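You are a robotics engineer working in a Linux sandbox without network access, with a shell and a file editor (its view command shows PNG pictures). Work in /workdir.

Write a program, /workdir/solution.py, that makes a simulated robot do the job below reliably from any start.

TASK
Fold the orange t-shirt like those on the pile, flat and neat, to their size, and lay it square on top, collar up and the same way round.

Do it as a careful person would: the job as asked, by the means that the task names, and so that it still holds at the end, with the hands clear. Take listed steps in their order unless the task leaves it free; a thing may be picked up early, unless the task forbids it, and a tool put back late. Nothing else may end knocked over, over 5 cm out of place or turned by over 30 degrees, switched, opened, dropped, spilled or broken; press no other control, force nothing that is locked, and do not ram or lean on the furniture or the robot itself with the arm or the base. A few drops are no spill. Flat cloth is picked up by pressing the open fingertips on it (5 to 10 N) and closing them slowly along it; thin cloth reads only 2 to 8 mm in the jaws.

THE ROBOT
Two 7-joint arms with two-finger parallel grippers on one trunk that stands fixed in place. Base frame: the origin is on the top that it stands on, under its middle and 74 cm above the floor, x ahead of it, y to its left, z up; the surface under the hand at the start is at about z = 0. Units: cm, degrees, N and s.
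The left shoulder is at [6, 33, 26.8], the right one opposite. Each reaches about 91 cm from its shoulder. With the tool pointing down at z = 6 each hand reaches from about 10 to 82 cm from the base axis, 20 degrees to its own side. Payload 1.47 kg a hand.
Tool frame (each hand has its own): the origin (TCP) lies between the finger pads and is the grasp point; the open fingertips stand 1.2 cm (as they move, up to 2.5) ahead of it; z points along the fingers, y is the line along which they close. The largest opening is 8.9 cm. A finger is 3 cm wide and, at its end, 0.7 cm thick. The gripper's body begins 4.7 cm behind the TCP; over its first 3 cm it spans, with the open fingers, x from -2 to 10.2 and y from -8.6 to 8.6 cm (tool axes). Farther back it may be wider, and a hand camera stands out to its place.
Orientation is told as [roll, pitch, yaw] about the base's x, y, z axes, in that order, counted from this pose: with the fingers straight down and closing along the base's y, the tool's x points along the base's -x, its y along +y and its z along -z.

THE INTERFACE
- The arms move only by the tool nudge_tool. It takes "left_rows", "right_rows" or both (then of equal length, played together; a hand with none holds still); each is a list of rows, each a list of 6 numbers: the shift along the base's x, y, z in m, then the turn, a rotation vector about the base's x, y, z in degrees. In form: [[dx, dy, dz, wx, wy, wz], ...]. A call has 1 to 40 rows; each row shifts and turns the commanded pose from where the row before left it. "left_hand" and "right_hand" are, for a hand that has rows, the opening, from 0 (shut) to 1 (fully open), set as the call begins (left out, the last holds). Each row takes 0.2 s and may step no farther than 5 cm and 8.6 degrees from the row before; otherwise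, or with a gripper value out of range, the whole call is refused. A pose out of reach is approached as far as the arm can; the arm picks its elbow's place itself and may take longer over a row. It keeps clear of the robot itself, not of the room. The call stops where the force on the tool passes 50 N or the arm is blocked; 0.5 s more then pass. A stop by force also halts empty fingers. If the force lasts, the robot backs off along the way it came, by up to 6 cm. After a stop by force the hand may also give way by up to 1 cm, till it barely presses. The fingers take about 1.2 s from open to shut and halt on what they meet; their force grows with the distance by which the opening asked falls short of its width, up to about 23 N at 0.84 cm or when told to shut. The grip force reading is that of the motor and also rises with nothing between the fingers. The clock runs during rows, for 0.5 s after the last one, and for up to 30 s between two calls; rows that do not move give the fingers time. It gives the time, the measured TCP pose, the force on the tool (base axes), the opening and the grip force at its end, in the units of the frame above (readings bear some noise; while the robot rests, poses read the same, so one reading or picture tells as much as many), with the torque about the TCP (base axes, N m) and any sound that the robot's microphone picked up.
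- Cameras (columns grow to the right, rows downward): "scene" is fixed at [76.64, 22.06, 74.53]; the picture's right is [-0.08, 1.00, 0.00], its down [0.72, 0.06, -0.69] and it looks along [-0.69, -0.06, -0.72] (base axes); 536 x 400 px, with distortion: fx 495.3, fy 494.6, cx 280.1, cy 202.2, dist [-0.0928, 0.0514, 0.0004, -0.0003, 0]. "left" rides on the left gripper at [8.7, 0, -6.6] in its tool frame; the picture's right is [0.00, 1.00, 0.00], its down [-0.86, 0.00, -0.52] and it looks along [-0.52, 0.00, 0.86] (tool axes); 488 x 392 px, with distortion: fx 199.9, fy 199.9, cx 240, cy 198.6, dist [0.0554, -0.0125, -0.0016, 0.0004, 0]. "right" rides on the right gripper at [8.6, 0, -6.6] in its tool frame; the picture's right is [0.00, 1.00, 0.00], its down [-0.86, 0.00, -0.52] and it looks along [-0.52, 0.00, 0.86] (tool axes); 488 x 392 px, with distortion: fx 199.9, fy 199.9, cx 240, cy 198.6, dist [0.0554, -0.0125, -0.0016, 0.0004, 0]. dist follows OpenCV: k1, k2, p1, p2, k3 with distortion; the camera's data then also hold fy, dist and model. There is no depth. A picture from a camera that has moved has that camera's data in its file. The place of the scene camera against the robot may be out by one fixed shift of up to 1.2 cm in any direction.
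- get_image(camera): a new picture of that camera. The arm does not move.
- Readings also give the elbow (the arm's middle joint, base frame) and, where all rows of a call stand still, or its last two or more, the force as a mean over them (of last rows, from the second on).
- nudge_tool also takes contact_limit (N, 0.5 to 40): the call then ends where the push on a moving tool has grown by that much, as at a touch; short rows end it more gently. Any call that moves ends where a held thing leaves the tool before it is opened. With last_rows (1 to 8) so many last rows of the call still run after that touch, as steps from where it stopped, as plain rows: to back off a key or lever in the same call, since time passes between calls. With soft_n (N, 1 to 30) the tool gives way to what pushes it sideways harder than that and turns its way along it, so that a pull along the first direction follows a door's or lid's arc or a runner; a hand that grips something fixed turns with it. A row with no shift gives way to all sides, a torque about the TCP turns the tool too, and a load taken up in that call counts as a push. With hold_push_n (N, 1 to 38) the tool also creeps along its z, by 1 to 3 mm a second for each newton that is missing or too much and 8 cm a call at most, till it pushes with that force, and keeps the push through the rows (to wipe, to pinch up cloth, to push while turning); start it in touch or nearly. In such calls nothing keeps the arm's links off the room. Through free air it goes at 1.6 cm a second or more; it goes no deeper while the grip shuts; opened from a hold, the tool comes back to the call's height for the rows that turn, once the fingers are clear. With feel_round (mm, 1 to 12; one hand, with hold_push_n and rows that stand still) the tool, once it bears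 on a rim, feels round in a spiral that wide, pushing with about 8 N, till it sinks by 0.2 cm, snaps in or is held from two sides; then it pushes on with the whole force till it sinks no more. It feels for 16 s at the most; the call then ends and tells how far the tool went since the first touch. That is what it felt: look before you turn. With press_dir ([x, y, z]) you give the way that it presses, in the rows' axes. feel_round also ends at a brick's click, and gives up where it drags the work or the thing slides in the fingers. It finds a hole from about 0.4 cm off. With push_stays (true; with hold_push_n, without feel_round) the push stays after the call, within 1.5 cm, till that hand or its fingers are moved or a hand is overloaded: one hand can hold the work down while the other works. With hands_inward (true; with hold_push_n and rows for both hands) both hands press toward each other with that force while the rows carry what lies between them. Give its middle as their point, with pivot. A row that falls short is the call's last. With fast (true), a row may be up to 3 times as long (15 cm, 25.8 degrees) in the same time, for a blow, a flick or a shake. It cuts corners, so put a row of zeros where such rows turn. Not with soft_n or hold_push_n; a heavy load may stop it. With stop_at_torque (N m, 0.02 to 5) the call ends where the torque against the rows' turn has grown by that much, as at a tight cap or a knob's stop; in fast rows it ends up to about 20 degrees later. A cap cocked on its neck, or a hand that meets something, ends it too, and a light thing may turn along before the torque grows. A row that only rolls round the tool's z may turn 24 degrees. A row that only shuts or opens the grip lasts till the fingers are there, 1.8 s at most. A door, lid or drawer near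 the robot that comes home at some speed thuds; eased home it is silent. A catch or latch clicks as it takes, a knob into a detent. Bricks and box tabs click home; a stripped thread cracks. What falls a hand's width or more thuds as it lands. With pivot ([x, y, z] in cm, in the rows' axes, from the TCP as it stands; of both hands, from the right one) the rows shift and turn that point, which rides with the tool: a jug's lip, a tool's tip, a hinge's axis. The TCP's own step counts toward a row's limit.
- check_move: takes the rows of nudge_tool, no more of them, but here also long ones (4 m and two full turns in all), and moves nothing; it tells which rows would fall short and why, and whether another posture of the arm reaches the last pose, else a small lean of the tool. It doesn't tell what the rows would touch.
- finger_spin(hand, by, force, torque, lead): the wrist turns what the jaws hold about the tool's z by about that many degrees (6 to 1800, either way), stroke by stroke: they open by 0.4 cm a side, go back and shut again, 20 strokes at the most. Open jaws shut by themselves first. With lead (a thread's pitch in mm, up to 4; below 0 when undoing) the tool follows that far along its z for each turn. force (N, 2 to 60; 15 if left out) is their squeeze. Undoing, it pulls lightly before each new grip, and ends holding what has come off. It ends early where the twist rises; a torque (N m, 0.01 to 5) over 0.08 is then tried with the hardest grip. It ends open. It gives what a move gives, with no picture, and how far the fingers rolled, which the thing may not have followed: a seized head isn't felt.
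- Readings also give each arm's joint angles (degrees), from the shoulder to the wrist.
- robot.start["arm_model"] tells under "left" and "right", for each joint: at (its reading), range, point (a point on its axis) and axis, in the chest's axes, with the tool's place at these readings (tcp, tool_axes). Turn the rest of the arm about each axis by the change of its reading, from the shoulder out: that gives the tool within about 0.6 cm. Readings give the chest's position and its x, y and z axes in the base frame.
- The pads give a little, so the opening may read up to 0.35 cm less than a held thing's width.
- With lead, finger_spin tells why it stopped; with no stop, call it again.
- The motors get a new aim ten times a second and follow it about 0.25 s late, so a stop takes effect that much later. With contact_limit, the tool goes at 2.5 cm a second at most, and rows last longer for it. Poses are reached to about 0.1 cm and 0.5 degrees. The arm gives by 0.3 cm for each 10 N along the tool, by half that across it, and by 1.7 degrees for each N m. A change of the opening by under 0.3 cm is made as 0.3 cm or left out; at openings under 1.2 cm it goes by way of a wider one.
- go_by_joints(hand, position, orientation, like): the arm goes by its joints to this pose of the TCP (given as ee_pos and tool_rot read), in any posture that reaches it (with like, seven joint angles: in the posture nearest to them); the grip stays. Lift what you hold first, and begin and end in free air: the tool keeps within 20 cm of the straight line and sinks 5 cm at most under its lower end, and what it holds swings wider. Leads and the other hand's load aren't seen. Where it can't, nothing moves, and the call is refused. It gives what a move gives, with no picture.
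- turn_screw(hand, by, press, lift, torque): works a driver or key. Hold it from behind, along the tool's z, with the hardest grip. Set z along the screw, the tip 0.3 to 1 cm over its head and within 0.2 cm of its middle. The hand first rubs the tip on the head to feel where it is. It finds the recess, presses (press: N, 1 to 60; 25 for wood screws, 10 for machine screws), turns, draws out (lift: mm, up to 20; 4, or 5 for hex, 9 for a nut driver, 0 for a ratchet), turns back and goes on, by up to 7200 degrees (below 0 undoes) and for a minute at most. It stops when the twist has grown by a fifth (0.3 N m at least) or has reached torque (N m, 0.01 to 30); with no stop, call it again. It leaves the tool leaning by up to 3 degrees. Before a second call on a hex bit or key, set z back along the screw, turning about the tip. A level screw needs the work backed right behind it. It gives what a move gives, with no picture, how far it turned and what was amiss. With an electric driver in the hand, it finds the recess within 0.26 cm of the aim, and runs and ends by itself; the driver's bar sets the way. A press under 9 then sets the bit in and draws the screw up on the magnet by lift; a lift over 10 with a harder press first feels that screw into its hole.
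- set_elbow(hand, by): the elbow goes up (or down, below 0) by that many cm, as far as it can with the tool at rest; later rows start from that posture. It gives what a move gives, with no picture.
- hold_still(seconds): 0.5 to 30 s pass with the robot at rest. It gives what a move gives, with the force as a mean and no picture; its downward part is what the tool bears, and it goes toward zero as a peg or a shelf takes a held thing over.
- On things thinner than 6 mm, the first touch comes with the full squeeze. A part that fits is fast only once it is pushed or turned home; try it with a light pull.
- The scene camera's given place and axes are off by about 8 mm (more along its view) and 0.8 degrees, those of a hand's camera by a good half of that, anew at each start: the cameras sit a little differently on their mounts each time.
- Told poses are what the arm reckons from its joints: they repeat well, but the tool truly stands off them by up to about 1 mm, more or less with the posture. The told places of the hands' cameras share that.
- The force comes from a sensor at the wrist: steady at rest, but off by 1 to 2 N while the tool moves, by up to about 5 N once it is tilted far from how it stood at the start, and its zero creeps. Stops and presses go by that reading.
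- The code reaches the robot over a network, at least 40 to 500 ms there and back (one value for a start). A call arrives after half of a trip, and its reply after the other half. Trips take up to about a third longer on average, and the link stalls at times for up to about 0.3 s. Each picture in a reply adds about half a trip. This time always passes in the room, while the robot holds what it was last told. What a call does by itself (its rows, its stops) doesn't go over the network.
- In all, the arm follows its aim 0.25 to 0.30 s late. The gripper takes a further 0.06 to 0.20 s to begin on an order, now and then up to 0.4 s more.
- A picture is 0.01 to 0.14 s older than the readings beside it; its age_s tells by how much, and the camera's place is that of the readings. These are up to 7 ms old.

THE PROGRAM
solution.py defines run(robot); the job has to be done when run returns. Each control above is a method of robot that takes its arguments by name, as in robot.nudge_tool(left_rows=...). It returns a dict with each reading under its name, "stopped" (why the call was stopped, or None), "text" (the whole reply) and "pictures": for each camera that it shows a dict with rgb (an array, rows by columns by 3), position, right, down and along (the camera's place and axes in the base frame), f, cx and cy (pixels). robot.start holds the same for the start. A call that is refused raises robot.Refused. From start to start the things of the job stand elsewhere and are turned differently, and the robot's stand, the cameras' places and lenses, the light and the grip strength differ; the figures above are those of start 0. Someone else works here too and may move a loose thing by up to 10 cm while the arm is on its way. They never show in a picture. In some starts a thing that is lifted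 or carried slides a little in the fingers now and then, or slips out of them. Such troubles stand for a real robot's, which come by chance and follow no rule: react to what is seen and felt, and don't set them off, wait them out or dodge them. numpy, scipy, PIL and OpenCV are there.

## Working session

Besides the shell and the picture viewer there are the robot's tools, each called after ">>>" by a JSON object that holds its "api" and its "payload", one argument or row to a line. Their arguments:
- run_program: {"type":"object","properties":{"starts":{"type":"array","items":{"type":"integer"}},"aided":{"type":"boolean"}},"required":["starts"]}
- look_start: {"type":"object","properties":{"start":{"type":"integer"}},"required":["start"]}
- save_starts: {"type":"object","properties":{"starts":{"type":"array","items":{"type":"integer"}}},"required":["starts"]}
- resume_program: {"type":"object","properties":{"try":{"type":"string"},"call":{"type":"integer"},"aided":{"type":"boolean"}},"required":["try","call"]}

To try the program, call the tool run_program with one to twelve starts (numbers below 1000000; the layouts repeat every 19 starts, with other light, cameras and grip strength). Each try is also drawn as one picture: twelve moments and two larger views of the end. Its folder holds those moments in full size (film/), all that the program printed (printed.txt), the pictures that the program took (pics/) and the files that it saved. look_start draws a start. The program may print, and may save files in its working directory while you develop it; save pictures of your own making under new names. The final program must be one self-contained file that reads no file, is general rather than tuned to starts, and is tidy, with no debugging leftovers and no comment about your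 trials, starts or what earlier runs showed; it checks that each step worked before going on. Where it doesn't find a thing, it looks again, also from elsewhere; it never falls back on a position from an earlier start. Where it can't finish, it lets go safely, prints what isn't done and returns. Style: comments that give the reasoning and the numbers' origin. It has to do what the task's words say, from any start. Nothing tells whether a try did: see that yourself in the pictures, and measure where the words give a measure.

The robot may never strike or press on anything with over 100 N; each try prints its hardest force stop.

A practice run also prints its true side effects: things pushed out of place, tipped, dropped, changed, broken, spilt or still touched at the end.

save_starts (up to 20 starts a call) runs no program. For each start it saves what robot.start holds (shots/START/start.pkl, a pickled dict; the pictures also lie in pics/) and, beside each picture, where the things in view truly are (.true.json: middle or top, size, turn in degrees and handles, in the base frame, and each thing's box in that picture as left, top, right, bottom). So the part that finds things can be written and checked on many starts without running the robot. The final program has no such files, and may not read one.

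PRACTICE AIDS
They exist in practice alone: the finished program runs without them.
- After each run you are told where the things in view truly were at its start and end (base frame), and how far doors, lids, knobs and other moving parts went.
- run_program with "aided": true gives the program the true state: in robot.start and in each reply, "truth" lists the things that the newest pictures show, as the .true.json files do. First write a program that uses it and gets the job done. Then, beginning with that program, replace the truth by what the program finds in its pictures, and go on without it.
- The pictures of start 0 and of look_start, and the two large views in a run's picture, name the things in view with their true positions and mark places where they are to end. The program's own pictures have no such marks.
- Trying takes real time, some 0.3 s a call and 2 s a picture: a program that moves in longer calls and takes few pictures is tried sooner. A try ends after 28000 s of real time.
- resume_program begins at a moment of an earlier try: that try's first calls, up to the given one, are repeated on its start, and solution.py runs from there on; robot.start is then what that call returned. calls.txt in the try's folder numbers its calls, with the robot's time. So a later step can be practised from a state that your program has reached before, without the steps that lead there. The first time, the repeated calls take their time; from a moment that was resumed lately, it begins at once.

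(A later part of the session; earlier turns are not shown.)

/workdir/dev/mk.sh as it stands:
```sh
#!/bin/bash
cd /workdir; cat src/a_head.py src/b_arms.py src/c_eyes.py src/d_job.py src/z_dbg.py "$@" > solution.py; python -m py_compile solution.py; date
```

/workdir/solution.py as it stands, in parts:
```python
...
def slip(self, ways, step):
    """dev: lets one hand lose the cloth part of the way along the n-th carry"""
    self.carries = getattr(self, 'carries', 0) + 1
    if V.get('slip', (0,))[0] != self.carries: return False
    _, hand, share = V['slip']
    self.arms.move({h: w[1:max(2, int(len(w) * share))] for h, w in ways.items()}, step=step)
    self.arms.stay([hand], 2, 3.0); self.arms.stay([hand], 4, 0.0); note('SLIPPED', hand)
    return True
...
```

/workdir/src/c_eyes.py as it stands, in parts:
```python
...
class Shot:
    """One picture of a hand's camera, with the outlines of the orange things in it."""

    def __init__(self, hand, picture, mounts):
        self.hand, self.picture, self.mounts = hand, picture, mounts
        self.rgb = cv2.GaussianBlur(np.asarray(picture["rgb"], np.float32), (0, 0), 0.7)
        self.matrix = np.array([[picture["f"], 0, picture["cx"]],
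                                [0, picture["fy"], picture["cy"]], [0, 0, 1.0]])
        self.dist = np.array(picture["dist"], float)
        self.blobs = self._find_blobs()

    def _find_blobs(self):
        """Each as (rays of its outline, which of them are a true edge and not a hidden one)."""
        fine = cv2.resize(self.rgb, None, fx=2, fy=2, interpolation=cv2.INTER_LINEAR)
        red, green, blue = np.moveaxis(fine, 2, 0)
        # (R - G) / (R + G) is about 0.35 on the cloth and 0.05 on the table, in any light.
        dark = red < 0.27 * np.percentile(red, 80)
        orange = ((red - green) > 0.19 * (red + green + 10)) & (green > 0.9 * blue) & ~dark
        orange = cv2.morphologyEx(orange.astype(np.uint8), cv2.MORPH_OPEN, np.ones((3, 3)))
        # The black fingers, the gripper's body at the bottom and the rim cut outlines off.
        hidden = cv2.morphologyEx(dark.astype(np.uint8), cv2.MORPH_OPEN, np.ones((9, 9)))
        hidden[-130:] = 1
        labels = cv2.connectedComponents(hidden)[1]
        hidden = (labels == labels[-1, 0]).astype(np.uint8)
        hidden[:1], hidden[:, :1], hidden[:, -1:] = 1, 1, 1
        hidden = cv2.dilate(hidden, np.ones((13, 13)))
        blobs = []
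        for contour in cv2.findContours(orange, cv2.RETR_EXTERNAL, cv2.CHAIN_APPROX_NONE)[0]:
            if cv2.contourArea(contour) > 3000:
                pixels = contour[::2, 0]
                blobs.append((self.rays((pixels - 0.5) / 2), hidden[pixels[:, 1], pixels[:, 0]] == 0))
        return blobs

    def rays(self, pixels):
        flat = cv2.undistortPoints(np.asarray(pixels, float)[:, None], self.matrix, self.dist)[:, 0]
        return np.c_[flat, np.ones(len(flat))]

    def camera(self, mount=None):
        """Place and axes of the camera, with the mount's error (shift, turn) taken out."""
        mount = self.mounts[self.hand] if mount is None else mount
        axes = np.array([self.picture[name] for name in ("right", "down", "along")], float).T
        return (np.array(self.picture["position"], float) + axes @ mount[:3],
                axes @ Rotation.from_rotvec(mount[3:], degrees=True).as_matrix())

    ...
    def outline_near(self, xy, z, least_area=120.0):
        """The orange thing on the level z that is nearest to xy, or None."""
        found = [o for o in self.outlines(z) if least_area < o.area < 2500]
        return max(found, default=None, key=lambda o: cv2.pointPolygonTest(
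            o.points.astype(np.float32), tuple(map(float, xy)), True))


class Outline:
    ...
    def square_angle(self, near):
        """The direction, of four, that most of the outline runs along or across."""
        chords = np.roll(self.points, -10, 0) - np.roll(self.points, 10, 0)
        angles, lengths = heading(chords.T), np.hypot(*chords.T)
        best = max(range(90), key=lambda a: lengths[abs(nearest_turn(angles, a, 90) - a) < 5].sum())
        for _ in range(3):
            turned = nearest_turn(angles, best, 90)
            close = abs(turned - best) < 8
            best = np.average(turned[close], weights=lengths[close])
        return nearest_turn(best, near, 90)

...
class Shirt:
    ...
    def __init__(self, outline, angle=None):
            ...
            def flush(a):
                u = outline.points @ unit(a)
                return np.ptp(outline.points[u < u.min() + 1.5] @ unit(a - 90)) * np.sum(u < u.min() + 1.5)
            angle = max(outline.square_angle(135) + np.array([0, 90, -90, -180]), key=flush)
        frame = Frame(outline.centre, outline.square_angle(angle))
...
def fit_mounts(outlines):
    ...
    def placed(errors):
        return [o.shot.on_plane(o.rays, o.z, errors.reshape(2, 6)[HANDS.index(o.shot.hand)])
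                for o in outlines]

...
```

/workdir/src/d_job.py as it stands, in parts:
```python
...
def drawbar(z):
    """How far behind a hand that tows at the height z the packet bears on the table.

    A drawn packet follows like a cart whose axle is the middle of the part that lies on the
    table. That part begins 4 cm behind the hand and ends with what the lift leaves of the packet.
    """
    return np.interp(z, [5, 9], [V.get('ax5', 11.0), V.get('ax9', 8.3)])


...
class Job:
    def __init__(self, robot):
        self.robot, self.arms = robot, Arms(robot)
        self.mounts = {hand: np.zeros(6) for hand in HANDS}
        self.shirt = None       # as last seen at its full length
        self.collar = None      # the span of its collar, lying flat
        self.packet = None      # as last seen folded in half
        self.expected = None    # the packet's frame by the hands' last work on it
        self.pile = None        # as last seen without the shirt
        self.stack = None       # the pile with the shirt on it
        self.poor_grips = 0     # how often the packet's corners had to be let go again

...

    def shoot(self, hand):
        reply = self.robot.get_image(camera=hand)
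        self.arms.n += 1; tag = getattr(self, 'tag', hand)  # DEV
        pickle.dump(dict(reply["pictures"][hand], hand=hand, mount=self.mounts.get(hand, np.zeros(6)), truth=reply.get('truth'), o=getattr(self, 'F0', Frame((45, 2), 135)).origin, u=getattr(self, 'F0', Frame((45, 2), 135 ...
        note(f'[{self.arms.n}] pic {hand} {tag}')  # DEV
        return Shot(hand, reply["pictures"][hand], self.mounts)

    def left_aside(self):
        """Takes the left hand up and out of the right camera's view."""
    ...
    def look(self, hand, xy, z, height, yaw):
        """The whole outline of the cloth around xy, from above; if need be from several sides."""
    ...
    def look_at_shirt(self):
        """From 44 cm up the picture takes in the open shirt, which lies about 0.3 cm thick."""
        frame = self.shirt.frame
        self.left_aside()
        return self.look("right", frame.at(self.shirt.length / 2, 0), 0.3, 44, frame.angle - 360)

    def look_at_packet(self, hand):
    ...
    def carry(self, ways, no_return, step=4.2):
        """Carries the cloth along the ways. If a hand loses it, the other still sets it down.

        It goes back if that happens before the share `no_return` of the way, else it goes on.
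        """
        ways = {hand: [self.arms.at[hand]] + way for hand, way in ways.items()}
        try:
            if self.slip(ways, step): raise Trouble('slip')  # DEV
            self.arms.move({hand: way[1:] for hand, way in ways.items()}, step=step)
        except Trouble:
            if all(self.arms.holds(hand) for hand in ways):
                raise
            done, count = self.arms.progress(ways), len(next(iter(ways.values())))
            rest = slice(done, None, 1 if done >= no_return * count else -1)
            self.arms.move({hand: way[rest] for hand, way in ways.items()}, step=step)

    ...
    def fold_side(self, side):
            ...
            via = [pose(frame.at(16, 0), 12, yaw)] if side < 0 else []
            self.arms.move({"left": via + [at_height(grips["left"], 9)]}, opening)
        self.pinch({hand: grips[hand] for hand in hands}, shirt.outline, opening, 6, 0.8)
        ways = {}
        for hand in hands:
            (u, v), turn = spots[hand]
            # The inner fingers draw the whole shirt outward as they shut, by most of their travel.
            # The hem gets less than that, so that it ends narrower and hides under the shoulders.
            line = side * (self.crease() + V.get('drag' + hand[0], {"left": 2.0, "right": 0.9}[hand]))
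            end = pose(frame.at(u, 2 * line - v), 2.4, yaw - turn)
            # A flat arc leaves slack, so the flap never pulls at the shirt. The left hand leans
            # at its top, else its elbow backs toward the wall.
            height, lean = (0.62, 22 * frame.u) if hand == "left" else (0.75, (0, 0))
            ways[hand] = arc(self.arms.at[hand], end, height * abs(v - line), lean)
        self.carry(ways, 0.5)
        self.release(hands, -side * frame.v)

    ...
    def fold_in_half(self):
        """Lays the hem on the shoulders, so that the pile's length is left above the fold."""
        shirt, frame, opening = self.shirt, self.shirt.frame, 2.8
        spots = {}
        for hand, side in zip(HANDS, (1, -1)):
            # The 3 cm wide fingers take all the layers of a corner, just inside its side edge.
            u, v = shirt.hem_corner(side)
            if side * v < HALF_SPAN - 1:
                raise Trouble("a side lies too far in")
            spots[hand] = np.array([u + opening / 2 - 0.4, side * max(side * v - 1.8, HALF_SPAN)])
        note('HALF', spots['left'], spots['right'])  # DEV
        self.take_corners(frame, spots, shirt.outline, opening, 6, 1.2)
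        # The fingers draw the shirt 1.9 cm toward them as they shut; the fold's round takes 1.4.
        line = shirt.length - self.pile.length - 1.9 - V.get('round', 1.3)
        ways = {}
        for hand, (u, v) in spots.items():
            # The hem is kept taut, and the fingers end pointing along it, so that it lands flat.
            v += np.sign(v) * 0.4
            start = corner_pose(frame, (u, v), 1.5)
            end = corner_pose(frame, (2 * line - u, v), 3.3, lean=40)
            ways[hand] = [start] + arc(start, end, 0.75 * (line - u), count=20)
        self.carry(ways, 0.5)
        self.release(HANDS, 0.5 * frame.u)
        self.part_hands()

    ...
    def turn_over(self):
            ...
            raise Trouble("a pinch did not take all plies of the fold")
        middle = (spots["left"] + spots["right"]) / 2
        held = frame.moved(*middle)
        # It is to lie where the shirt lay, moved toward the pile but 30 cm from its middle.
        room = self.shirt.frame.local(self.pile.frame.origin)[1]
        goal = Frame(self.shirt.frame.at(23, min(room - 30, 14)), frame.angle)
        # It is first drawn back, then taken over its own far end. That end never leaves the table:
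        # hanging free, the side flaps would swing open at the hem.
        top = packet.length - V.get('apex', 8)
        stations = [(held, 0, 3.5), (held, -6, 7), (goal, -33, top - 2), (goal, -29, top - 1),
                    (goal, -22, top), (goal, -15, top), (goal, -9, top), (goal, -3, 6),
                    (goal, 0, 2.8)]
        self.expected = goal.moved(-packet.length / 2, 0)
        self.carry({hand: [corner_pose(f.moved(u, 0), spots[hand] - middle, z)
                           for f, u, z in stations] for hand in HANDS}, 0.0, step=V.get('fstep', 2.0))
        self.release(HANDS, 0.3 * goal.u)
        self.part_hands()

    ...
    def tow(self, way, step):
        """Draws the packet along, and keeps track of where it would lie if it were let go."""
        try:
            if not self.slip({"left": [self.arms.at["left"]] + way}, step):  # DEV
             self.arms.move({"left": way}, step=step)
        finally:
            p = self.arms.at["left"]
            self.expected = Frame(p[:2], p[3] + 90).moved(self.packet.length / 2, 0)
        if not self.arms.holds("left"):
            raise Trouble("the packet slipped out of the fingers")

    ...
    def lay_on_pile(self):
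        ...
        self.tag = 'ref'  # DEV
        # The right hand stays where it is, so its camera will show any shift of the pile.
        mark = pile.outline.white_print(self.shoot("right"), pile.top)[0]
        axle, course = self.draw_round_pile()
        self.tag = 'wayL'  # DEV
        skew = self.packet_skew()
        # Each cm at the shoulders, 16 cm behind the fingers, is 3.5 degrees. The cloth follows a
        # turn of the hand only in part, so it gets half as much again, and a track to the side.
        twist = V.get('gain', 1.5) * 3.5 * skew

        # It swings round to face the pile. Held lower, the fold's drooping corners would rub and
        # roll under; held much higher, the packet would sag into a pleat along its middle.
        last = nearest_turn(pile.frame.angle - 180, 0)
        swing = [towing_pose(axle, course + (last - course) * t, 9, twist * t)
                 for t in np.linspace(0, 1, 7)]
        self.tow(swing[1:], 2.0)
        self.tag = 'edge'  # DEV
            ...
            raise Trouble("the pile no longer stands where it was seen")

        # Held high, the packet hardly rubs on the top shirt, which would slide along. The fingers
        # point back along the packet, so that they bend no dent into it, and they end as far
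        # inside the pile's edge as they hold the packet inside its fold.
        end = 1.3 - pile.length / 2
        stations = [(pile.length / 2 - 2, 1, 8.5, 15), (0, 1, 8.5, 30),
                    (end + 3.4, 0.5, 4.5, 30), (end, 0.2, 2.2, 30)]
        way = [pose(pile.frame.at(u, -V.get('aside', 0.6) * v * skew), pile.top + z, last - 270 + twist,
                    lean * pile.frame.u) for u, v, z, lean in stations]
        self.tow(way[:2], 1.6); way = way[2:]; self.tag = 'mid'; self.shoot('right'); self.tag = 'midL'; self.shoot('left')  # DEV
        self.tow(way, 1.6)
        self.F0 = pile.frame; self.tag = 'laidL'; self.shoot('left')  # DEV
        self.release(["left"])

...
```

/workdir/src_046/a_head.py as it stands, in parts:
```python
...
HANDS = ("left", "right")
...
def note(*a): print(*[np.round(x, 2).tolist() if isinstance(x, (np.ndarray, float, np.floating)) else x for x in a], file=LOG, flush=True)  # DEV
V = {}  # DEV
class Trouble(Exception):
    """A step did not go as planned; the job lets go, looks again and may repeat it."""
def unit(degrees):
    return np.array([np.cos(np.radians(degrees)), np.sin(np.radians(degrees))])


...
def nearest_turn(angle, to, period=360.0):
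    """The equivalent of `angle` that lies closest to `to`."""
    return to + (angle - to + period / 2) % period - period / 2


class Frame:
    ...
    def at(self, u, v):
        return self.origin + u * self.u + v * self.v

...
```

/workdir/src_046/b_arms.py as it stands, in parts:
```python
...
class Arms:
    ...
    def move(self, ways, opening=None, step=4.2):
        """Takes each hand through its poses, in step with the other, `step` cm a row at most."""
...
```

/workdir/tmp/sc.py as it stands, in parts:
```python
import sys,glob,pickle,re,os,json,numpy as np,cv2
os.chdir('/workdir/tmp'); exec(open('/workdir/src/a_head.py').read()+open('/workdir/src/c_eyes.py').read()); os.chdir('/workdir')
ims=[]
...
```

View /workdir/tmp/b.png

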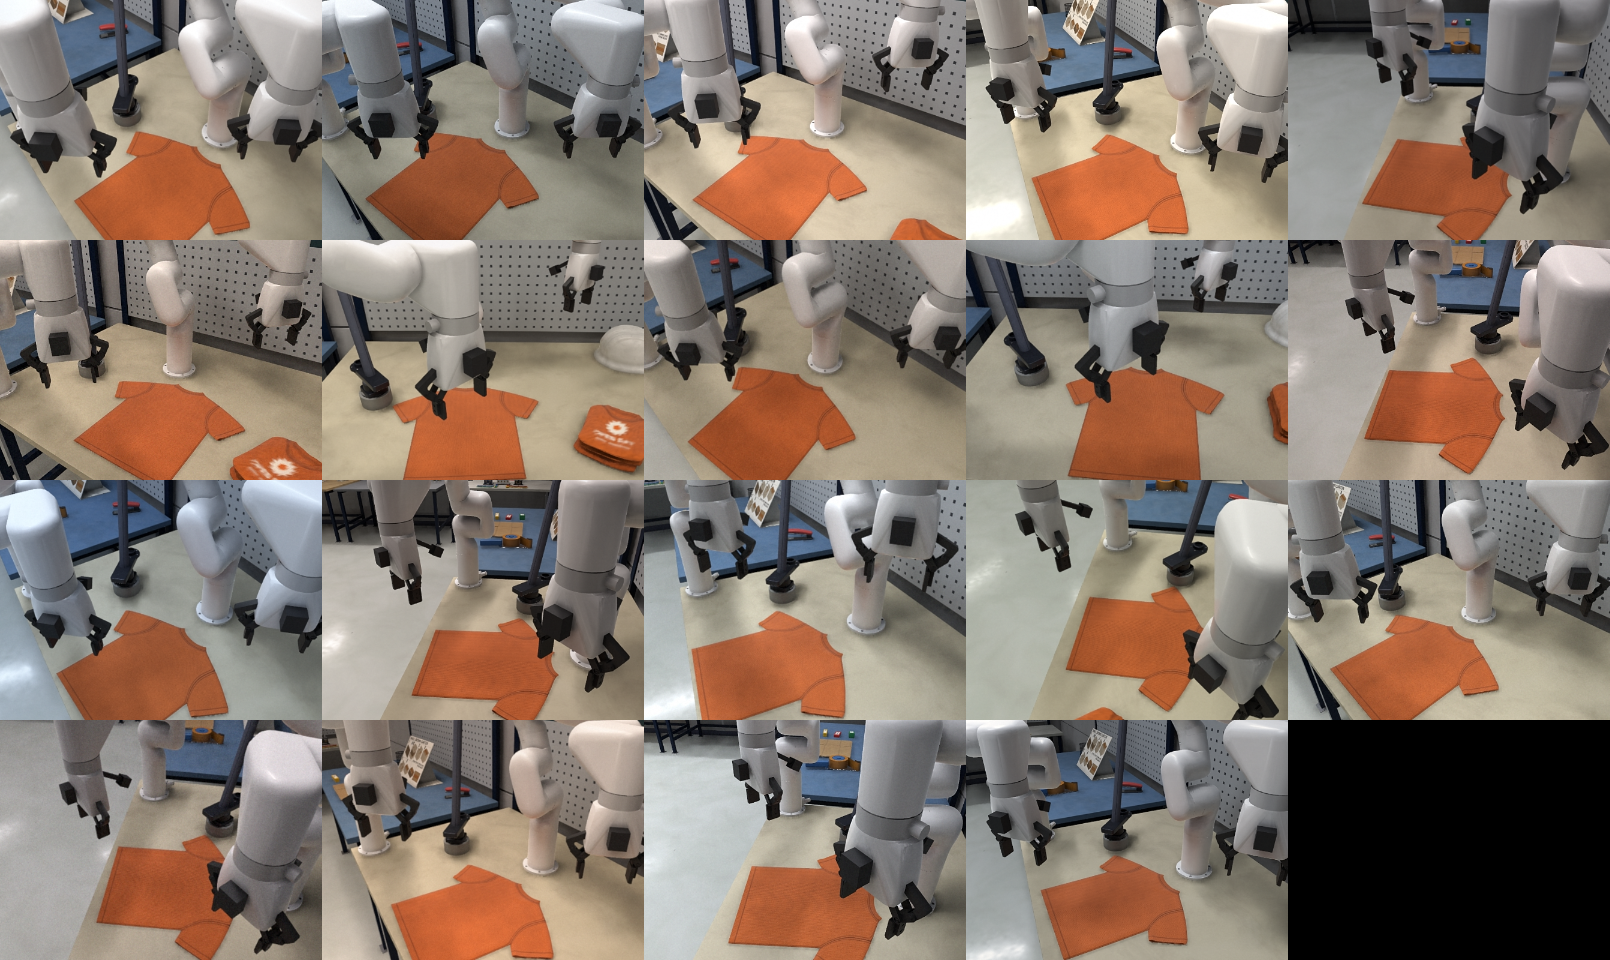

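```bash
cd /workdir; python - <<'E'
p='src/c_eyes.py'; s=open(p).read()
s=s.replace('''    """One picture of a hand's camera, with the outlines of the orange things in it."""

    def __init__(self, hand, picture, mounts):
        self.hand, self.picture, self.mounts = hand, picture, mounts
''','''    """One picture of the named camera, with the outlines of the orange things in it."""

    def __init__(self, name, picture, mounts):
        self.name, self.picture, self.mounts = name, picture, mounts
''')
s=s.replace("self.mounts[self.hand]","self.mounts[self.name]").replace("o.shot.hand","o.shot.name")
s=s.replace('''        self.matrix = np.array([[picture["f"], 0, picture["cx"]],
                                [0, picture["fy"], picture["cy"]], [0, 0, 1.0]])
        self.dist = np.array(picture["dist"], float)
''','''        self.matrix = np.array([[picture["f"], 0, picture["cx"]],
                                [0, picture.get("fy", picture["f"]), picture["cy"]], [0, 0, 1.0]])
        self.dist = np.array(picture.get("dist", np.zeros(5)), float)
''')
s=s.replace('''        axes = np.array([self.picture[name] for name in ("right", "down", "along")], float).T''','''        axes = np.array([self.picture[axis] for axis in ("right", "down", "along")], float).T''')
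s=s.replace('''            if cv2.contourArea(contour) > 3000:
                pixels = contour[::2, 0]
                blobs.append((self.rays((pixels - 0.5) / 2), hidden[pixels[:, 1], pixels[:, 0]] == 0))
''','''            if cv2.contourArea(contour) > 3000:
                pixels = contour[::2, 0]
                seen = hidden[pixels[:, 1], pixels[:, 0]] == 0
                blobs.append((self.rays((pixels - 0.5) / 2), seen))
''')
s=s.replace('''        best = max(range(90), key=lambda a: lengths[abs(nearest_turn(angles, a, 90) - a) < 5].sum())
''','''        best = max(range(90), key=lambda a: lengths @ (abs(nearest_turn(angles, a, 90) - a) < 5))
''')
s=s.replace('''                return np.ptp(outline.points[u < u.min() + 1.5] @ unit(a - 90)) * np.sum(u < u.min() + 1.5)
''','''                rim = outline.points[u < u.min() + 1.5]
                return len(rim) * np.ptp(rim @ unit(a - 90))
''')
open(p,'w').write(s)
p='src/d_job.py'; s=open(p).read()
s=s.replace("[V.get('ax5', 11.0), V.get('ax9', 8.3)]","[11.0, 8.3]")
s=s.replace('''V.get('drag' + hand[0], {"left": 2.0, "right": 0.9}[hand])''','''{"left": 2.0, "right": 0.9}[hand]''')
s=s.replace("V.get('round', 1.3)","1.3").replace("the fold's round takes 1.4","the fold's round takes 1.3").replace("V.get('apex', 8)","8").replace("V.get('fstep', 2.0)","2.0").replace("V.get('gain', 1.5)","1.5").replace("V.get('aside', 0.6)","0.6")
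s=s.replace('''            if not self.slip({"left": [self.arms.at["left"]] + way}, step):  # DEV
             self.arms.move({"left": way}, step=step)
''','''            self.arms.move({"left": way}, step=step)
''')
s=s.replace('''            if self.slip(ways, step): raise Trouble('slip')  # DEV
''','')
s=s.replace('''        self.tow(way[:2], 1.6); way = way[2:]; self.tag = 'mid'; self.shoot('right'); self.tag = 'midL'; self.shoot('left')  # DEV
''','')
s=s.replace('''        self.mounts = {hand: np.zeros(6) for hand in HANDS}
''','''        self.mounts = {camera: np.zeros(6) for camera in HANDS + ("scene",)}
''')
s=s.replace('''    def shoot(self, hand):
        reply = self.robot.get_image(camera=hand)
        self.arms.n += 1;''','''    def shoot(self, camera):
        reply = self.robot.get_image(camera=camera)
        hand = camera; self.arms.n += 1;''')
s=s.replace('''return Shot(hand, reply["pictures"][hand], self.mounts)''','''return Shot(camera, reply["pictures"][camera], self.mounts)''')
s=s.replace('''        self.left_aside()
        outlines = [self.look("right", np.array([31.0, 15.0]), 0.3, 44, -215)]
''','''        # The fixed camera shows roughly where it lies, by its size: the pile covers under 700 cm2.
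        # If the arms hide it there, the search begins below the right hand.
        below = self.arms.at["right"][:2]
        rough = self.shoot("scene").outline_near(below, 0.3, least_area=700)
        self.left_aside()
        outlines = [self.look("right", rough.centre if rough else below, 0.3, 44, -215)]
''')
open(p,'w').write(s)
E
cat > dev/final.sh <<'E'
#!/bin/bash
cd /workdir; cat src/a_head.py src/b_arms.py src/c_eyes.py src/d_job.py | grep -v '# DEV' | python -c "import sys; sys.stdout.write(sys.stdin.read().rstrip()+'\n')" > solution.py; python -m py_compile solution.py; awk 'length>100{print FILENAME": "FNR": "length}' solution.py; grep -n 'V\.get\|note(\|self\.tag' solution.py; wc -l solution.py; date
E
chmod +x dev/final.sh; dev/final.sh; python -m pyflakes solution.py 2>&1 | head; sed -n '/^# -* ways for the cloth/,$p' solution.py
```

```text
solution.py: 635: 102
solution.py: 1038: 101
1042 solution.py
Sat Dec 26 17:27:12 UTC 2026
python3.13: No module named pyflakes
# ---------------------------------------------------------------- ways for the cloth

def arc(start, end, height, lean=(0.0, 0.0), count=14):
    """Poses on half an ellipse from start to end, leaning by `lean` more at its top."""
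    way = []
    for t in np.linspace(0, 1, count + 1)[1:]:
        p = start + (end - start) * t
        p[:2] = start[:2] + (end[:2] - start[:2]) * (1 - np.cos(np.pi * t)) / 2
        p[2] += height * np.sin(np.pi * t)
        p[4:] += np.asarray(lean) * np.sin(np.pi * t)
        way.append(p)
    return way


def corner_pose(frame, uv, z, lean=0.0, apart=9.0):
    """One of two hands on an edge that lies across frame.u; the jaws close along u.

    The right hand's camera then stands out toward the left hand. Upright, they would touch with
    the fingertips 15.7 cm apart; each degree that they lean apart gains 0.165 cm.
    """
    return pose(frame.at(*uv), z, frame.angle - 270,
                lean * frame.u - np.sign(uv[1]) * apart * frame.v)


def drawbar(z):
    """How far behind a hand that tows at the height z the packet bears on the table.

    A drawn packet follows like a cart whose axle is the middle of the part that lies on the
    table. That part begins 4 cm behind the hand and ends with what the lift leaves of the packet.
    """
    return np.interp(z, [5, 9], [11.0, 8.3])


def towing_pose(axle, course, z, twist=0.0):
    """The left hand as it draws a packet by its fold, in the direction `course`.

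    While the axle goes straight ahead or stands, nothing is scrubbed sideways, which would kink
    the fold beside the fingers and make a corner droop.
    """
    return pose(axle + drawbar(z) * unit(course), z, course - 270 + twist)


def way_round(pile, grip):
    """Places of the axle and courses, on a spiral from the grip to the pile's collar side."""
    course = grip[3] + 270
    axle = grip[:2] - drawbar(0) * unit(course)
    # Measured from the side that faces the robot, since the table ends behind the pile.
    first, last = (nearest_turn(a, 180) for a in (heading(axle - pile.origin), pile.angle))
    spare = np.linalg.norm(axle - pile.origin) - ROUND
    way = []
    for t in np.linspace(0, 1, 11)[1:]:
        ahead = pile.origin + (ROUND + spare * (1 - t) ** 2) * unit(first + (last - first) * t)
        # Over a short way the packet slides rather than turns: 5 degrees a cm at the most.
        limit = 5 * np.linalg.norm(ahead - axle)
        course += np.clip(nearest_turn(heading(ahead - axle), course) - course, -limit, limit)
        axle = ahead
        way.append((axle, course))
    return way


# ---------------------------------------------------------------- the job

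class Job:
    def __init__(self, robot):
        self.robot, self.arms = robot, Arms(robot)
        self.mounts = {camera: np.zeros(6) for camera in HANDS + ("scene",)}
        self.shirt = None       # as last seen at its full length
        self.collar = None      # the span of its collar, lying flat
        self.packet = None      # as last seen folded in half
        self.expected = None    # the packet's frame by the hands' last work on it
        self.pile = None        # as last seen without the shirt
        self.stack = None       # the pile with the shirt on it
        self.poor_grips = 0     # how often the packet's corners had to be let go again

    def steps(self):
        """Each as (what it is for, the check that it is done, the work that does it)."""
        return [
            ("found", lambda: self.shirt is not None, self.survey),
            ("compared with the pile", lambda: self.pile is not None, self.measure_pile),
            ("folded on one side", partial(self.is_side_in, 1), partial(self.fold_side, 1)),
            ("folded on the other", partial(self.is_side_in, -1), partial(self.fold_side, -1)),
            ("folded in half", self.is_halved, self.fold_in_half),
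            ("turned collar up", self.is_face_up, self.turn_over),
            ("laid on the pile", self.is_on_pile, self.lay_on_pile),
            ("smooth", self.is_smooth, self.smooth),
        ]

    def bring_about(self, done, work):
        """Checks, works and checks again, a few times over. Tells whether it is done."""
        for tries_left in range(TRIES, -1, -1):
            try:
                if done():
                    return True
                if tries_left:
                    work()
            # An outline that is too odd to be measured raises ValueError.
            except (Trouble, ValueError, self.robot.Refused) as trouble:
                print(f"Trouble: {trouble}.")
                self.let_go()
        return False

    # ------------------------------------------------------------ looking

    def shoot(self, camera):
        reply = self.robot.get_image(camera=camera)
        return Shot(camera, reply["pictures"][camera], self.mounts)

    def left_aside(self):
        """Takes the left hand up and out of the right camera's view."""
        arms = self.arms
        way = [arms.raised("left", 10), pose((52, 44), 20, np.clip(arms.at["left"][3], -225, -90))]
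        if np.linalg.norm(arms.at["left"][:3] - way[-1][:3]) > 1:
            # Round the front of the left arm's foot, which its hand cannot pass closely.
            if arms.at["left"][0] < 25:
                way.insert(1, pose((34, 14), 12, way[-1][3]))
            arms.move({"left": way, "right": [arms.raised("right", 14)]}, FULL_OPEN)

    def right_aside(self):
        """Takes the right hand out of the left one's way, to where its camera sees the pile."""
        aside = pose((58, 4), 30, -110, 60 * unit(70))
        self.arms.move({"right": [self.arms.raised("right", 20), aside]}, FULL_OPEN)

    def look(self, hand, xy, z, height, yaw):
        """The whole outline of the cloth around xy, from above; if need be from several sides."""
        for turn in (yaw, yaw, -135, -60 if yaw < -135 else -210):
            # The picture reaches farther on the fingers' side, so the camera stands a little back.
            view = view_pose(xy - 0.11 * height * unit(turn), height, turn)
            self.arms.move({hand: [view]}, FULL_OPEN)
            outline = self.shoot(hand).outline_near(xy, z)
            if outline is not None and outline.whole:
                return outline
            if outline is not None:
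                xy = outline.centre
        raise Trouble("the shirt is not to be seen as a whole")

    def look_at_shirt(self):
        """From 44 cm up the picture takes in the open shirt, which lies about 0.3 cm thick."""
        frame = self.shirt.frame
        self.left_aside()
        return self.look("right", frame.at(self.shirt.length / 2, 0), 0.3, 44, frame.angle - 360)

    def look_at_packet(self, hand):
        """Finds the folded shirt on the table; its edges are widest about 0.8 cm above it."""
        outline = self.look(hand, self.expected.origin, 0.8, 32, -135)
        packet = Packet(outline, self.expected.angle)
        if np.linalg.norm(packet.frame.origin - self.pile.frame.origin) < self.pile.width:
            raise Trouble("the shirt is not to be told from the pile")
        # A packet fills over four fifths of the rectangle round it, a heap two thirds.
        if np.abs(packet.size - self.pile.size).max() > 6 or outline.area < 0.75 * packet.size.prod():
            raise Trouble("the shirt does not lie as a packet")
        self.packet = packet

    def survey(self):
        """Finds the shirt, and calibrates both cameras on its outline from several sides."""
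        # The fixed camera shows roughly where it lies, by its size: the pile covers under 700 cm2.
        # If the arms hide it there, the search begins below the right hand.
        below = self.arms.at["right"][:2]
        rough = self.shoot("scene").outline_near(below, 0.3, least_area=700)
        self.left_aside()
        outlines = [self.look("right", rough.centre if rough else below, 0.3, 44, -215)]
        middle = outlines[0].centre
        # Views that differ in height and in place show a mount's turn, those that differ in
        # yaw show its shift. The left hand keeps in front of its foot, for its elbow's sake.
        views = [("right", (8, 8), 30, -135), ("right", (-2, -10), 34, -135),
                 ("right", (2, -6), 30, -45), ("left", (22, 20), 32, -90),
                 ("left", (12, 0), 32, -90), ("left", (12, 6), 34, -150)]
        for hand, offset, height, yaw in views:
            ways = {hand: [view_pose(middle + offset, height, yaw)]}
            if hand == "left":
                ways["right"] = [pose((40, -24), 24, -135)]
            self.arms.move(ways, FULL_OPEN)
            outlines.append(self.shoot(hand).outline_near(middle, 0.3))
        outlines = [o for o in outlines if o is not None]
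        mounts, agreement = fit_mounts(outlines)
        if agreement < 0.6 or len(outlines) < 6:
            raise Trouble("the views of the shirt do not agree")
        self.mounts.update(mounts)
        self.shirt = Shirt(outlines[0].on_level(0.3))
        self.collar = self.shirt.outline.collar_span(self.shirt.frame)

    def find_pile(self):
        """The pile as it stands now: its place, the way its collars point, its size and height."""
        # The search begins beside the shirt, on the left arm's side of the table.
        guess = self.shirt.frame.at(16, 42) if self.pile is None else self.pile.frame.origin

        def view(xy, height):
            way = [self.arms.raised("left", 16), view_pose(xy, height, -90)]
            self.arms.move({"left": way}, FULL_OPEN)
            # The level is a first guess, good enough to tell a printed packet from other things.
            found = [o for o in self.shoot("left").outlines(6.0)
                     if 200 < o.area < 800 and o.white_print()[1] > PRINT]
            return min(found, key=lambda o: np.linalg.norm(o.centre - guess), default=None)

        for offset in ((0, 0), (-6, 16), (-6, -16)):
            found = view(guess + offset, 38)
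            if found is not None:
                break
        else:
            raise Trouble("the pile is not to be seen")
        aside, above = (view(found.centre + offset, 34) for offset in ((-14, 1), (0, 1)))
        if aside is None or above is None or not above.whole:
            raise Trouble("the pile is not to be seen as a whole")
        pile = Pile([aside, above])
        return pile

    def measure_pile(self):
        self.pile = self.find_pile()

    # ------------------------------------------------------------ holding cloth

    def pinch(self, grips, outline, opening, force, clear):
        """Pinches the cloth at the given poses; `clear` is a height just over the cloth."""
        arms, hands = self.arms, list(grips)
        arms.move({hand: [at_height(p, clear + 2)] for hand, p in grips.items()}, opening)
        for hand, p in grips.items():
            there = self.shoot(hand).outline_near(p[:2], outline.z, 30)
            # From so close a thick edge is seen aslant, and only two thirds of it may match.
            if there is None or there.share_on(outline, p[:2]) < 0.4:
                raise Trouble("the shirt no longer lies where it was seen")
        arms.move({hand: [at_height(p, clear)] for hand, p in grips.items()})
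        # The press closes in at 1.6 cm a second or more, and a row takes 0.2 s.
        arms.stay(hands, 3 + int(np.ceil(2.4 * clear)), hold_push_n=force)
        if any(abs(arms.reply[hand + "_force"][2] - force) > 3 for hand in hands):
            arms.stay(hands, 3, hold_push_n=force)
        arms.stay(hands, 2, 0.0, hold_push_n=force)
        arms.stay(hands, 1)
        if not all(arms.holds(hand) for hand in hands):
            raise Trouble("a pinch caught no cloth")

    def carry(self, ways, no_return, step=4.2):
        """Carries the cloth along the ways. If a hand loses it, the other still sets it down.

        It goes back if that happens before the share `no_return` of the way, else it goes on.
        """
        ways = {hand: [self.arms.at[hand]] + way for hand, way in ways.items()}
        try:
            self.arms.move({hand: way[1:] for hand, way in ways.items()}, step=step)
        except Trouble:
            if all(self.arms.holds(hand) for hand in ways):
                raise
            done, count = self.arms.progress(ways), len(next(iter(ways.values())))
            rest = slice(done, None, 1 if done >= no_return * count else -1)
            self.arms.move({hand: way[rest] for hand, way in ways.items()}, step=step)

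    def release(self, hands, onward=(0.0, 0.0), opening=5.0):
        """Opens wide, so that the pinched ridge springs flat, and leaves along `onward`.

        Cloth can cling to a fingertip and would be dragged off its place; a twist of the hand to
        either side, just over the cloth, drops it where it belongs.
        """
        self.arms.stay(hands, 1, opening)
        stations = [(2, 0, 0), (3, 2, 0), (3, 4.6, 0), (3, 4.6, 30), (3, 4.6, -30), (3, 4.6, 0)]
        self.arms.move({hand: [self.arms.at[hand] + np.r_[np.multiply(out, onward), up, turn, 0, 0]
                               for out, up, turn in stations] for hand in hands}, step=1.4)

    def part_hands(self):
        """Takes two hands that have worked side by side up, apart and back from the left foot."""
        frame, ways = self.shirt.frame, {}
        for hand, side in zip(HANDS, (1, -1)):
            p = self.arms.raised(hand, 9)
            ways[hand] = [p, pose(p[:2] - 8 * frame.u + 6 * side * frame.v, 13, p[3])]
        self.arms.move(ways)

    def let_go(self):
        """Sets down whatever the hands hold, opens them and lifts them clear."""
        arms = self.arms
        with contextlib.suppress(Trouble, self.robot.Refused):
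            ways = {}
            for hand in filter(arms.holds, HANDS):
                p = arms.at[hand]
                # 15 cm is half the pile's diagonal and the width of a finger.
                over_pile = np.linalg.norm(p[:2] - self.pile.frame.origin) < 15
                # Fingers that opened while they pressed would push the top ply into wrinkles.
                ways[hand] = [at_height(p, 2.6 + over_pile * self.pile.top)]
            if ways:
                arms.move(ways, step=2.0)
        with contextlib.suppress(Trouble, self.robot.Refused):
            arms.stay(HANDS, 1, 5.0)
        with contextlib.suppress(Trouble, self.robot.Refused):
            if self.shirt and np.linalg.norm(arms.at["left"][:2] - arms.at["right"][:2]) < 20:
                self.part_hands()
            arms.move({hand: [arms.raised(hand, 13)] for hand in HANDS})

    # ------------------------------------------------------------ the sides

    def crease(self):
        """How far from the middle line the sides are folded. The pile's rim is rounded, so its
        outline reads a little under its width."""
        return (self.pile.width + 0.3) / 2

    def hands_for(self, side):
        """The hands that have work on this side: the left one its sleeve, the right one its hem."""
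        shirt = self.shirt
        out = {"left": shirt.reach(side, 0.6 * shirt.length, shirt.length),
               "right": shirt.hem_corner(side)[1] * side}
        return [hand for hand in HANDS if out[hand] > self.crease() + TOLERANCE]

    def is_side_in(self, side):
        s = self.shirt = Shirt(self.look_at_shirt(), self.shirt.frame.angle)
        return not self.hands_for(side)

    def fold_side(self, side):
        """Lays one side (+1 or -1), with its sleeve, over the back."""
        shirt, opening, hands = self.shirt, 2.8, self.hands_for(side)
        frame, yaw = shirt.frame, shirt.frame.angle - 360
        tip, lower = shirt.cuff(side)
        along = unit(heading(lower - tip))
        outward = side * np.array([along[1], -along[0]])
        toe = np.clip(np.degrees(np.arctan2(outward[0], side * outward[1])), -25, 25) * side
        # The jaws straddle the edge 2 cm from the corner, the outer one 0.4 cm off the cloth.
        inset = opening / 2 - 0.4
        spots = {"left": (tip + 2 * along - inset * outward, toe),
                 "right": (shirt.hem_corner(side) + [2, -side * inset], 0.0)}
        grips = {hand: pose(frame.at(*spots[hand][0]), 0, yaw + spots[hand][1]) for hand in HANDS}
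        self.arms.move({"right": [at_height(grips["right"], 12)]}, opening)
        if "left" in hands:
            # To the far sleeve it goes by the middle of the shirt, round its own arm's foot.
            via = [pose(frame.at(16, 0), 12, yaw)] if side < 0 else []
            self.arms.move({"left": via + [at_height(grips["left"], 9)]}, opening)
        self.pinch({hand: grips[hand] for hand in hands}, shirt.outline, opening, 6, 0.8)
        ways = {}
        for hand in hands:
            (u, v), turn = spots[hand]
            # The inner fingers draw the whole shirt outward as they shut, by most of their travel.
            # The hem gets less than that, so that it ends narrower and hides under the shoulders.
            line = side * (self.crease() + {"left": 2.0, "right": 0.9}[hand])
            end = pose(frame.at(u, 2 * line - v), 2.4, yaw - turn)
            # A flat arc leaves slack, so the flap never pulls at the shirt. The left hand leans
            # at its top, else its elbow backs toward the wall.
            height, lean = (0.62, 22 * frame.u) if hand == "left" else (0.75, (0, 0))
            ways[hand] = arc(self.arms.at[hand], end, height * abs(v - line), lean)
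        self.carry(ways, 0.5)
        self.release(hands, -side * frame.v)

    # ------------------------------------------------------------ the half fold

    def take_corners(self, frame, spots, outline, opening, force, clear):
        """Pinches an edge that lies across frame.u near its two ends."""
        grips = {hand: corner_pose(frame, spots[hand], 0, apart=6) for hand in HANDS}
        self.arms.move({"right": [at_height(grips["right"], 14)]}, opening)
        beside = pose(frame.at(*spots["left"] + [0, 8]), 11, grips["left"][3])
        self.arms.move({"left": [beside]}, opening)
        self.pinch(grips, outline, opening, force, clear)

    def is_halved(self):
        outline, frame = self.look_at_shirt(), self.shirt.frame
        if np.ptp(frame.local(outline.points)[:, 0]) < 1.5 * self.pile.length:
            self.expected = Frame(outline.centre, frame.angle)
            return True
        self.shirt = Shirt(outline, frame.angle)
        return False

    def fold_in_half(self):
        """Lays the hem on the shoulders, so that the pile's length is left above the fold."""
        shirt, frame, opening = self.shirt, self.shirt.frame, 2.8
        spots = {}
        for hand, side in zip(HANDS, (1, -1)):
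            # The 3 cm wide fingers take all the layers of a corner, just inside its side edge.
            u, v = shirt.hem_corner(side)
            if side * v < HALF_SPAN - 1:
                raise Trouble("a side lies too far in")
            spots[hand] = np.array([u + opening / 2 - 0.4, side * max(side * v - 1.8, HALF_SPAN)])
        self.take_corners(frame, spots, shirt.outline, opening, 6, 1.2)
        # The fingers draw the shirt 1.9 cm toward them as they shut; the fold's round takes 1.3.
        line = shirt.length - self.pile.length - 1.9 - 1.3
        ways = {}
        for hand, (u, v) in spots.items():
            # The hem is kept taut, and the fingers end pointing along it, so that it lands flat.
            v += np.sign(v) * 0.4
            start = corner_pose(frame, (u, v), 1.5)
            end = corner_pose(frame, (2 * line - u, v), 3.3, lean=40)
            ways[hand] = [start] + arc(start, end, 0.75 * (line - u), count=20)
        self.carry(ways, 0.5)
        self.release(HANDS, 0.5 * frame.u)
        self.part_hands()

    # ------------------------------------------------------------ turning it over

    def is_face_up(self):
        self.left_aside()
        self.look_at_packet("right")
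        face_up = self.packet.outline.white_print()[1] > PRINT
        # Turning it over reverses the way that its collar points.
        collar = nearest_turn(self.packet.frame.angle, self.shirt.frame.angle + 180 * face_up, 90)
        self.expected = Frame(self.packet.frame.origin, collar)
        self.packet = Packet(self.packet.outline, collar)
        return face_up

    def turn_over(self):
        """Takes the packet by the corners of its fold and turns it over like a page."""
        packet, frame = self.packet, self.packet.frame
        spots = {}
        for hand, side in zip(HANDS, (1, -1)):
            edge = packet.edge(side, 2 - packet.length / 2, 6 - packet.length / 2)
            v = side * max(edge - 2.3, HALF_SPAN)
            spots[hand] = np.array([packet.fold_at(v) + FOLD_INSET, v])
        self.take_corners(frame, spots, packet.outline, FOLD_OPENING, 8, 2.6)
        # The eight plies of a corner read 0.6 cm. With only the outer ones held, a side flap may
        # fall open; but the last tries are made with whatever the fingers have.
        thinnest = min(self.arms.reply[hand + "_width"] for hand in HANDS)
        if thinnest < 0.4 and self.poor_grips < TRIES - 2:
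            self.poor_grips += 1
            raise Trouble("a pinch did not take all plies of the fold")
        middle = (spots["left"] + spots["right"]) / 2
        held = frame.moved(*middle)
        # It is to lie where the shirt lay, moved toward the pile but 30 cm from its middle.
        room = self.shirt.frame.local(self.pile.frame.origin)[1]
        goal = Frame(self.shirt.frame.at(23, min(room - 30, 14)), frame.angle)
        # It is first drawn back, then taken over its own far end. That end never leaves the table:
        # hanging free, the side flaps would swing open at the hem.
        top = packet.length - 8
        stations = [(held, 0, 3.5), (held, -6, 7), (goal, -33, top - 2), (goal, -29, top - 1),
                    (goal, -22, top), (goal, -15, top), (goal, -9, top), (goal, -3, 6),
                    (goal, 0, 2.8)]
        self.expected = goal.moved(-packet.length / 2, 0)
        self.carry({hand: [corner_pose(f.moved(u, 0), spots[hand] - middle, z)
                           for f, u, z in stations] for hand in HANDS}, 0.0, step=2.0)
        self.release(HANDS, 0.3 * goal.u)
        self.part_hands()

    # ------------------------------------------------------------ onto the pile

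    def is_on_pile(self):
        """Measures the pile anew: the shirt would have made it at least 2 cm higher."""
        self.right_aside()
        self.arms.move({"left": [self.arms.raised("left", 16)]})
        self.arms.centre_left_elbow()
        pile = self.find_pile()
        if pile.top < self.pile.top + 1.2:
            self.pile = pile
        else:
            self.stack = pile
        return self.stack is not None

    def tow(self, way, step):
        """Draws the packet along, and keeps track of where it would lie if it were let go."""
        try:
            self.arms.move({"left": way}, step=step)
        finally:
            p = self.arms.at["left"]
            self.expected = Frame(p[:2], p[3] + 90).moved(self.packet.length / 2, 0)
        if not self.arms.holds("left"):
            raise Trouble("the packet slipped out of the fingers")

    def packet_skew(self):
        """How far the shoulders of the drawn packet lie to the side of the left hand's track."""
        p = self.arms.at["left"]
        behind = Frame(p[:2], p[3] + 90)
        outline = self.shoot("left").outline_near(behind.at(drawbar(p[2]), 0), 1.0, 60)
        if outline is None:
            raise Trouble("the packet does not follow the hand")
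        u, v = behind.local(outline.points[outline.seen]).T
        shoulders = v[u > u.max() - 5]
        return np.clip((shoulders.min() + shoulders.max()) / 2, -3.0, 3.0)

    def lay_on_pile(self):
        """Draws the packet by its fold round the pile, and up over the collars onto the top."""
        pile = self.pile
        # The right hand stays where it is, so its camera will show any shift of the pile.
        mark = pile.outline.white_print(self.shoot("right"), pile.top)[0]
        axle, course = self.draw_round_pile()
        skew = self.packet_skew()
        # Each cm at the shoulders, 16 cm behind the fingers, is 3.5 degrees. The cloth follows a
        # turn of the hand only in part, so it gets half as much again, and a track to the side.
        twist = 1.5 * 3.5 * skew

        # It swings round to face the pile. Held lower, the fold's drooping corners would rub and
        # roll under; held much higher, the packet would sag into a pleat along its middle.
        last = nearest_turn(pile.frame.angle - 180, 0)
        swing = [towing_pose(axle, course + (last - course) * t, 9, twist * t)
                 for t in np.linspace(0, 1, 7)]
        self.tow(swing[1:], 2.0)
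        shift = pile.outline.white_print(self.shoot("right"), pile.top)[0] - mark
        if np.linalg.norm(shift) > 1.2:
            self.tow(swing[-2::-1], 2.0)
            raise Trouble("the pile no longer stands where it was seen")

        # Held high, the packet hardly rubs on the top shirt, which would slide along. The fingers
        # point back along the packet, so that they bend no dent into it, and they end as far
        # inside the pile's edge as they hold the packet inside its fold.
        end = 1.3 - pile.length / 2
        stations = [(pile.length / 2 - 2, 1, 8.5, 15), (0, 1, 8.5, 30),
                    (end + 3.4, 0.5, 4.5, 30), (end, 0.2, 2.2, 30)]
        way = [pose(pile.frame.at(u, -0.6 * v * skew), pile.top + z, last - 270 + twist,
                    lean * pile.frame.u) for u, v, z, lean in stations]
        self.tow(way, 1.6)
        self.release(["left"])

    def draw_round_pile(self):
        """Takes the packet by the middle of its fold to the pile's collar side.

        Returns where its axle then is, and its course.
        """
        self.look_at_packet("left")
        packet = self.packet
        course = nearest_turn(packet.frame.angle - 180, 80)
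        grip = pose(packet.frame.at(packet.fold_at(0) + FOLD_INSET, 0), 0, course - 270)
        self.arms.move({"left": [at_height(grip, 8)]}, FOLD_OPENING)
        self.pinch({"left": grip}, packet.outline, FOLD_OPENING, 8, 2.6)
        # The hand keeps low, so that the packet stays flat, and rises at the end to see all of it.
        way = way_round(self.pile.frame, grip)
        heights = [5] * (len(way) - 2) + [7, 9]
        self.tow([at_height(grip, 2.5)] + [towing_pose(*w, z) for w, z in zip(way, heights)], 2.5)
        return way[-1]

    def is_smooth(self):
        """The climb can leave a pleat along the middle; it draws the collar's ends together."""
        if self.stack is None:
            self.stack = self.find_pile()
        span = self.stack.outline.collar_span(Frame(self.stack.print_at, self.pile.frame.angle))
        # The ends of a flat collar droop a little on the pile, which takes up to 0.5 cm.
        return span > self.collar - 1.0

    def smooth(self):
        """Sets the fingers astride the pleat and spreads them, on the chest and on the collar.

        With half the push of a pinch they take up the slack and then slide.
        """
        arms, frame, top = self.arms, self.pile.frame, self.stack.top
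        middle, self.stack = frame.local(self.stack.print_at)[1], None
        for u in (2.5, 6.5):
            p = pose(frame.at(u, middle), top - 0.5, nearest_turn(frame.angle, -90, 180))
            arms.move({"left": [at_height(p, top + 4), p]}, 3.6)
            arms.stay(["left"], 10, hold_push_n=4)
            arms.stay(["left"], 3, 7.4, hold_push_n=4)
            self.release(["left"], opening=7.4)

    def flaws(self):
        """What is amiss with the shirt as it lies on the pile, by the task's measures."""
        pile, stack = self.pile, self.stack
        points = pile.frame.local(stack.outline.points)
        overhang = np.abs(points).max(0) - pile.size / 2
        shift = pile.frame.local(stack.print_at) - pile.frame.local(pile.print_at)
        # A shirt that is too large widens the pile's outline; too small a one showed on the table.
        misfit = np.maximum(np.ptp(points, axis=0) - pile.size, pile.size - self.packet.size).max()
        flaws = []
        if misfit > TOLERANCE:
            flaws.append(f"its size is {misfit:.1f} cm off that of the pile")
        if overhang.max() > TOLERANCE:
            flaws.append(f"it stands {overhang.max():.1f} cm out over the pile")
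        if np.abs(shift).max() > TOLERANCE:
            flaws.append(f"its print is {np.abs(shift).max():.1f} cm off that of the pile")
        return flaws


def run(robot):
    job = Job(robot)
    steps = job.steps()
    for index, (_, done, work) in enumerate(steps):
        if not job.bring_about(done, work):
            job.let_go()
            print("Not done: the shirt is not " + ", ".join(step[0] for step in steps[index:]) + ".")
            return
    flaws = job.flaws()
    print("Not done: the shirt is on the pile, but " + " and ".join(flaws) + "." if flaws
          else "The shirt lies folded on the pile.")
```

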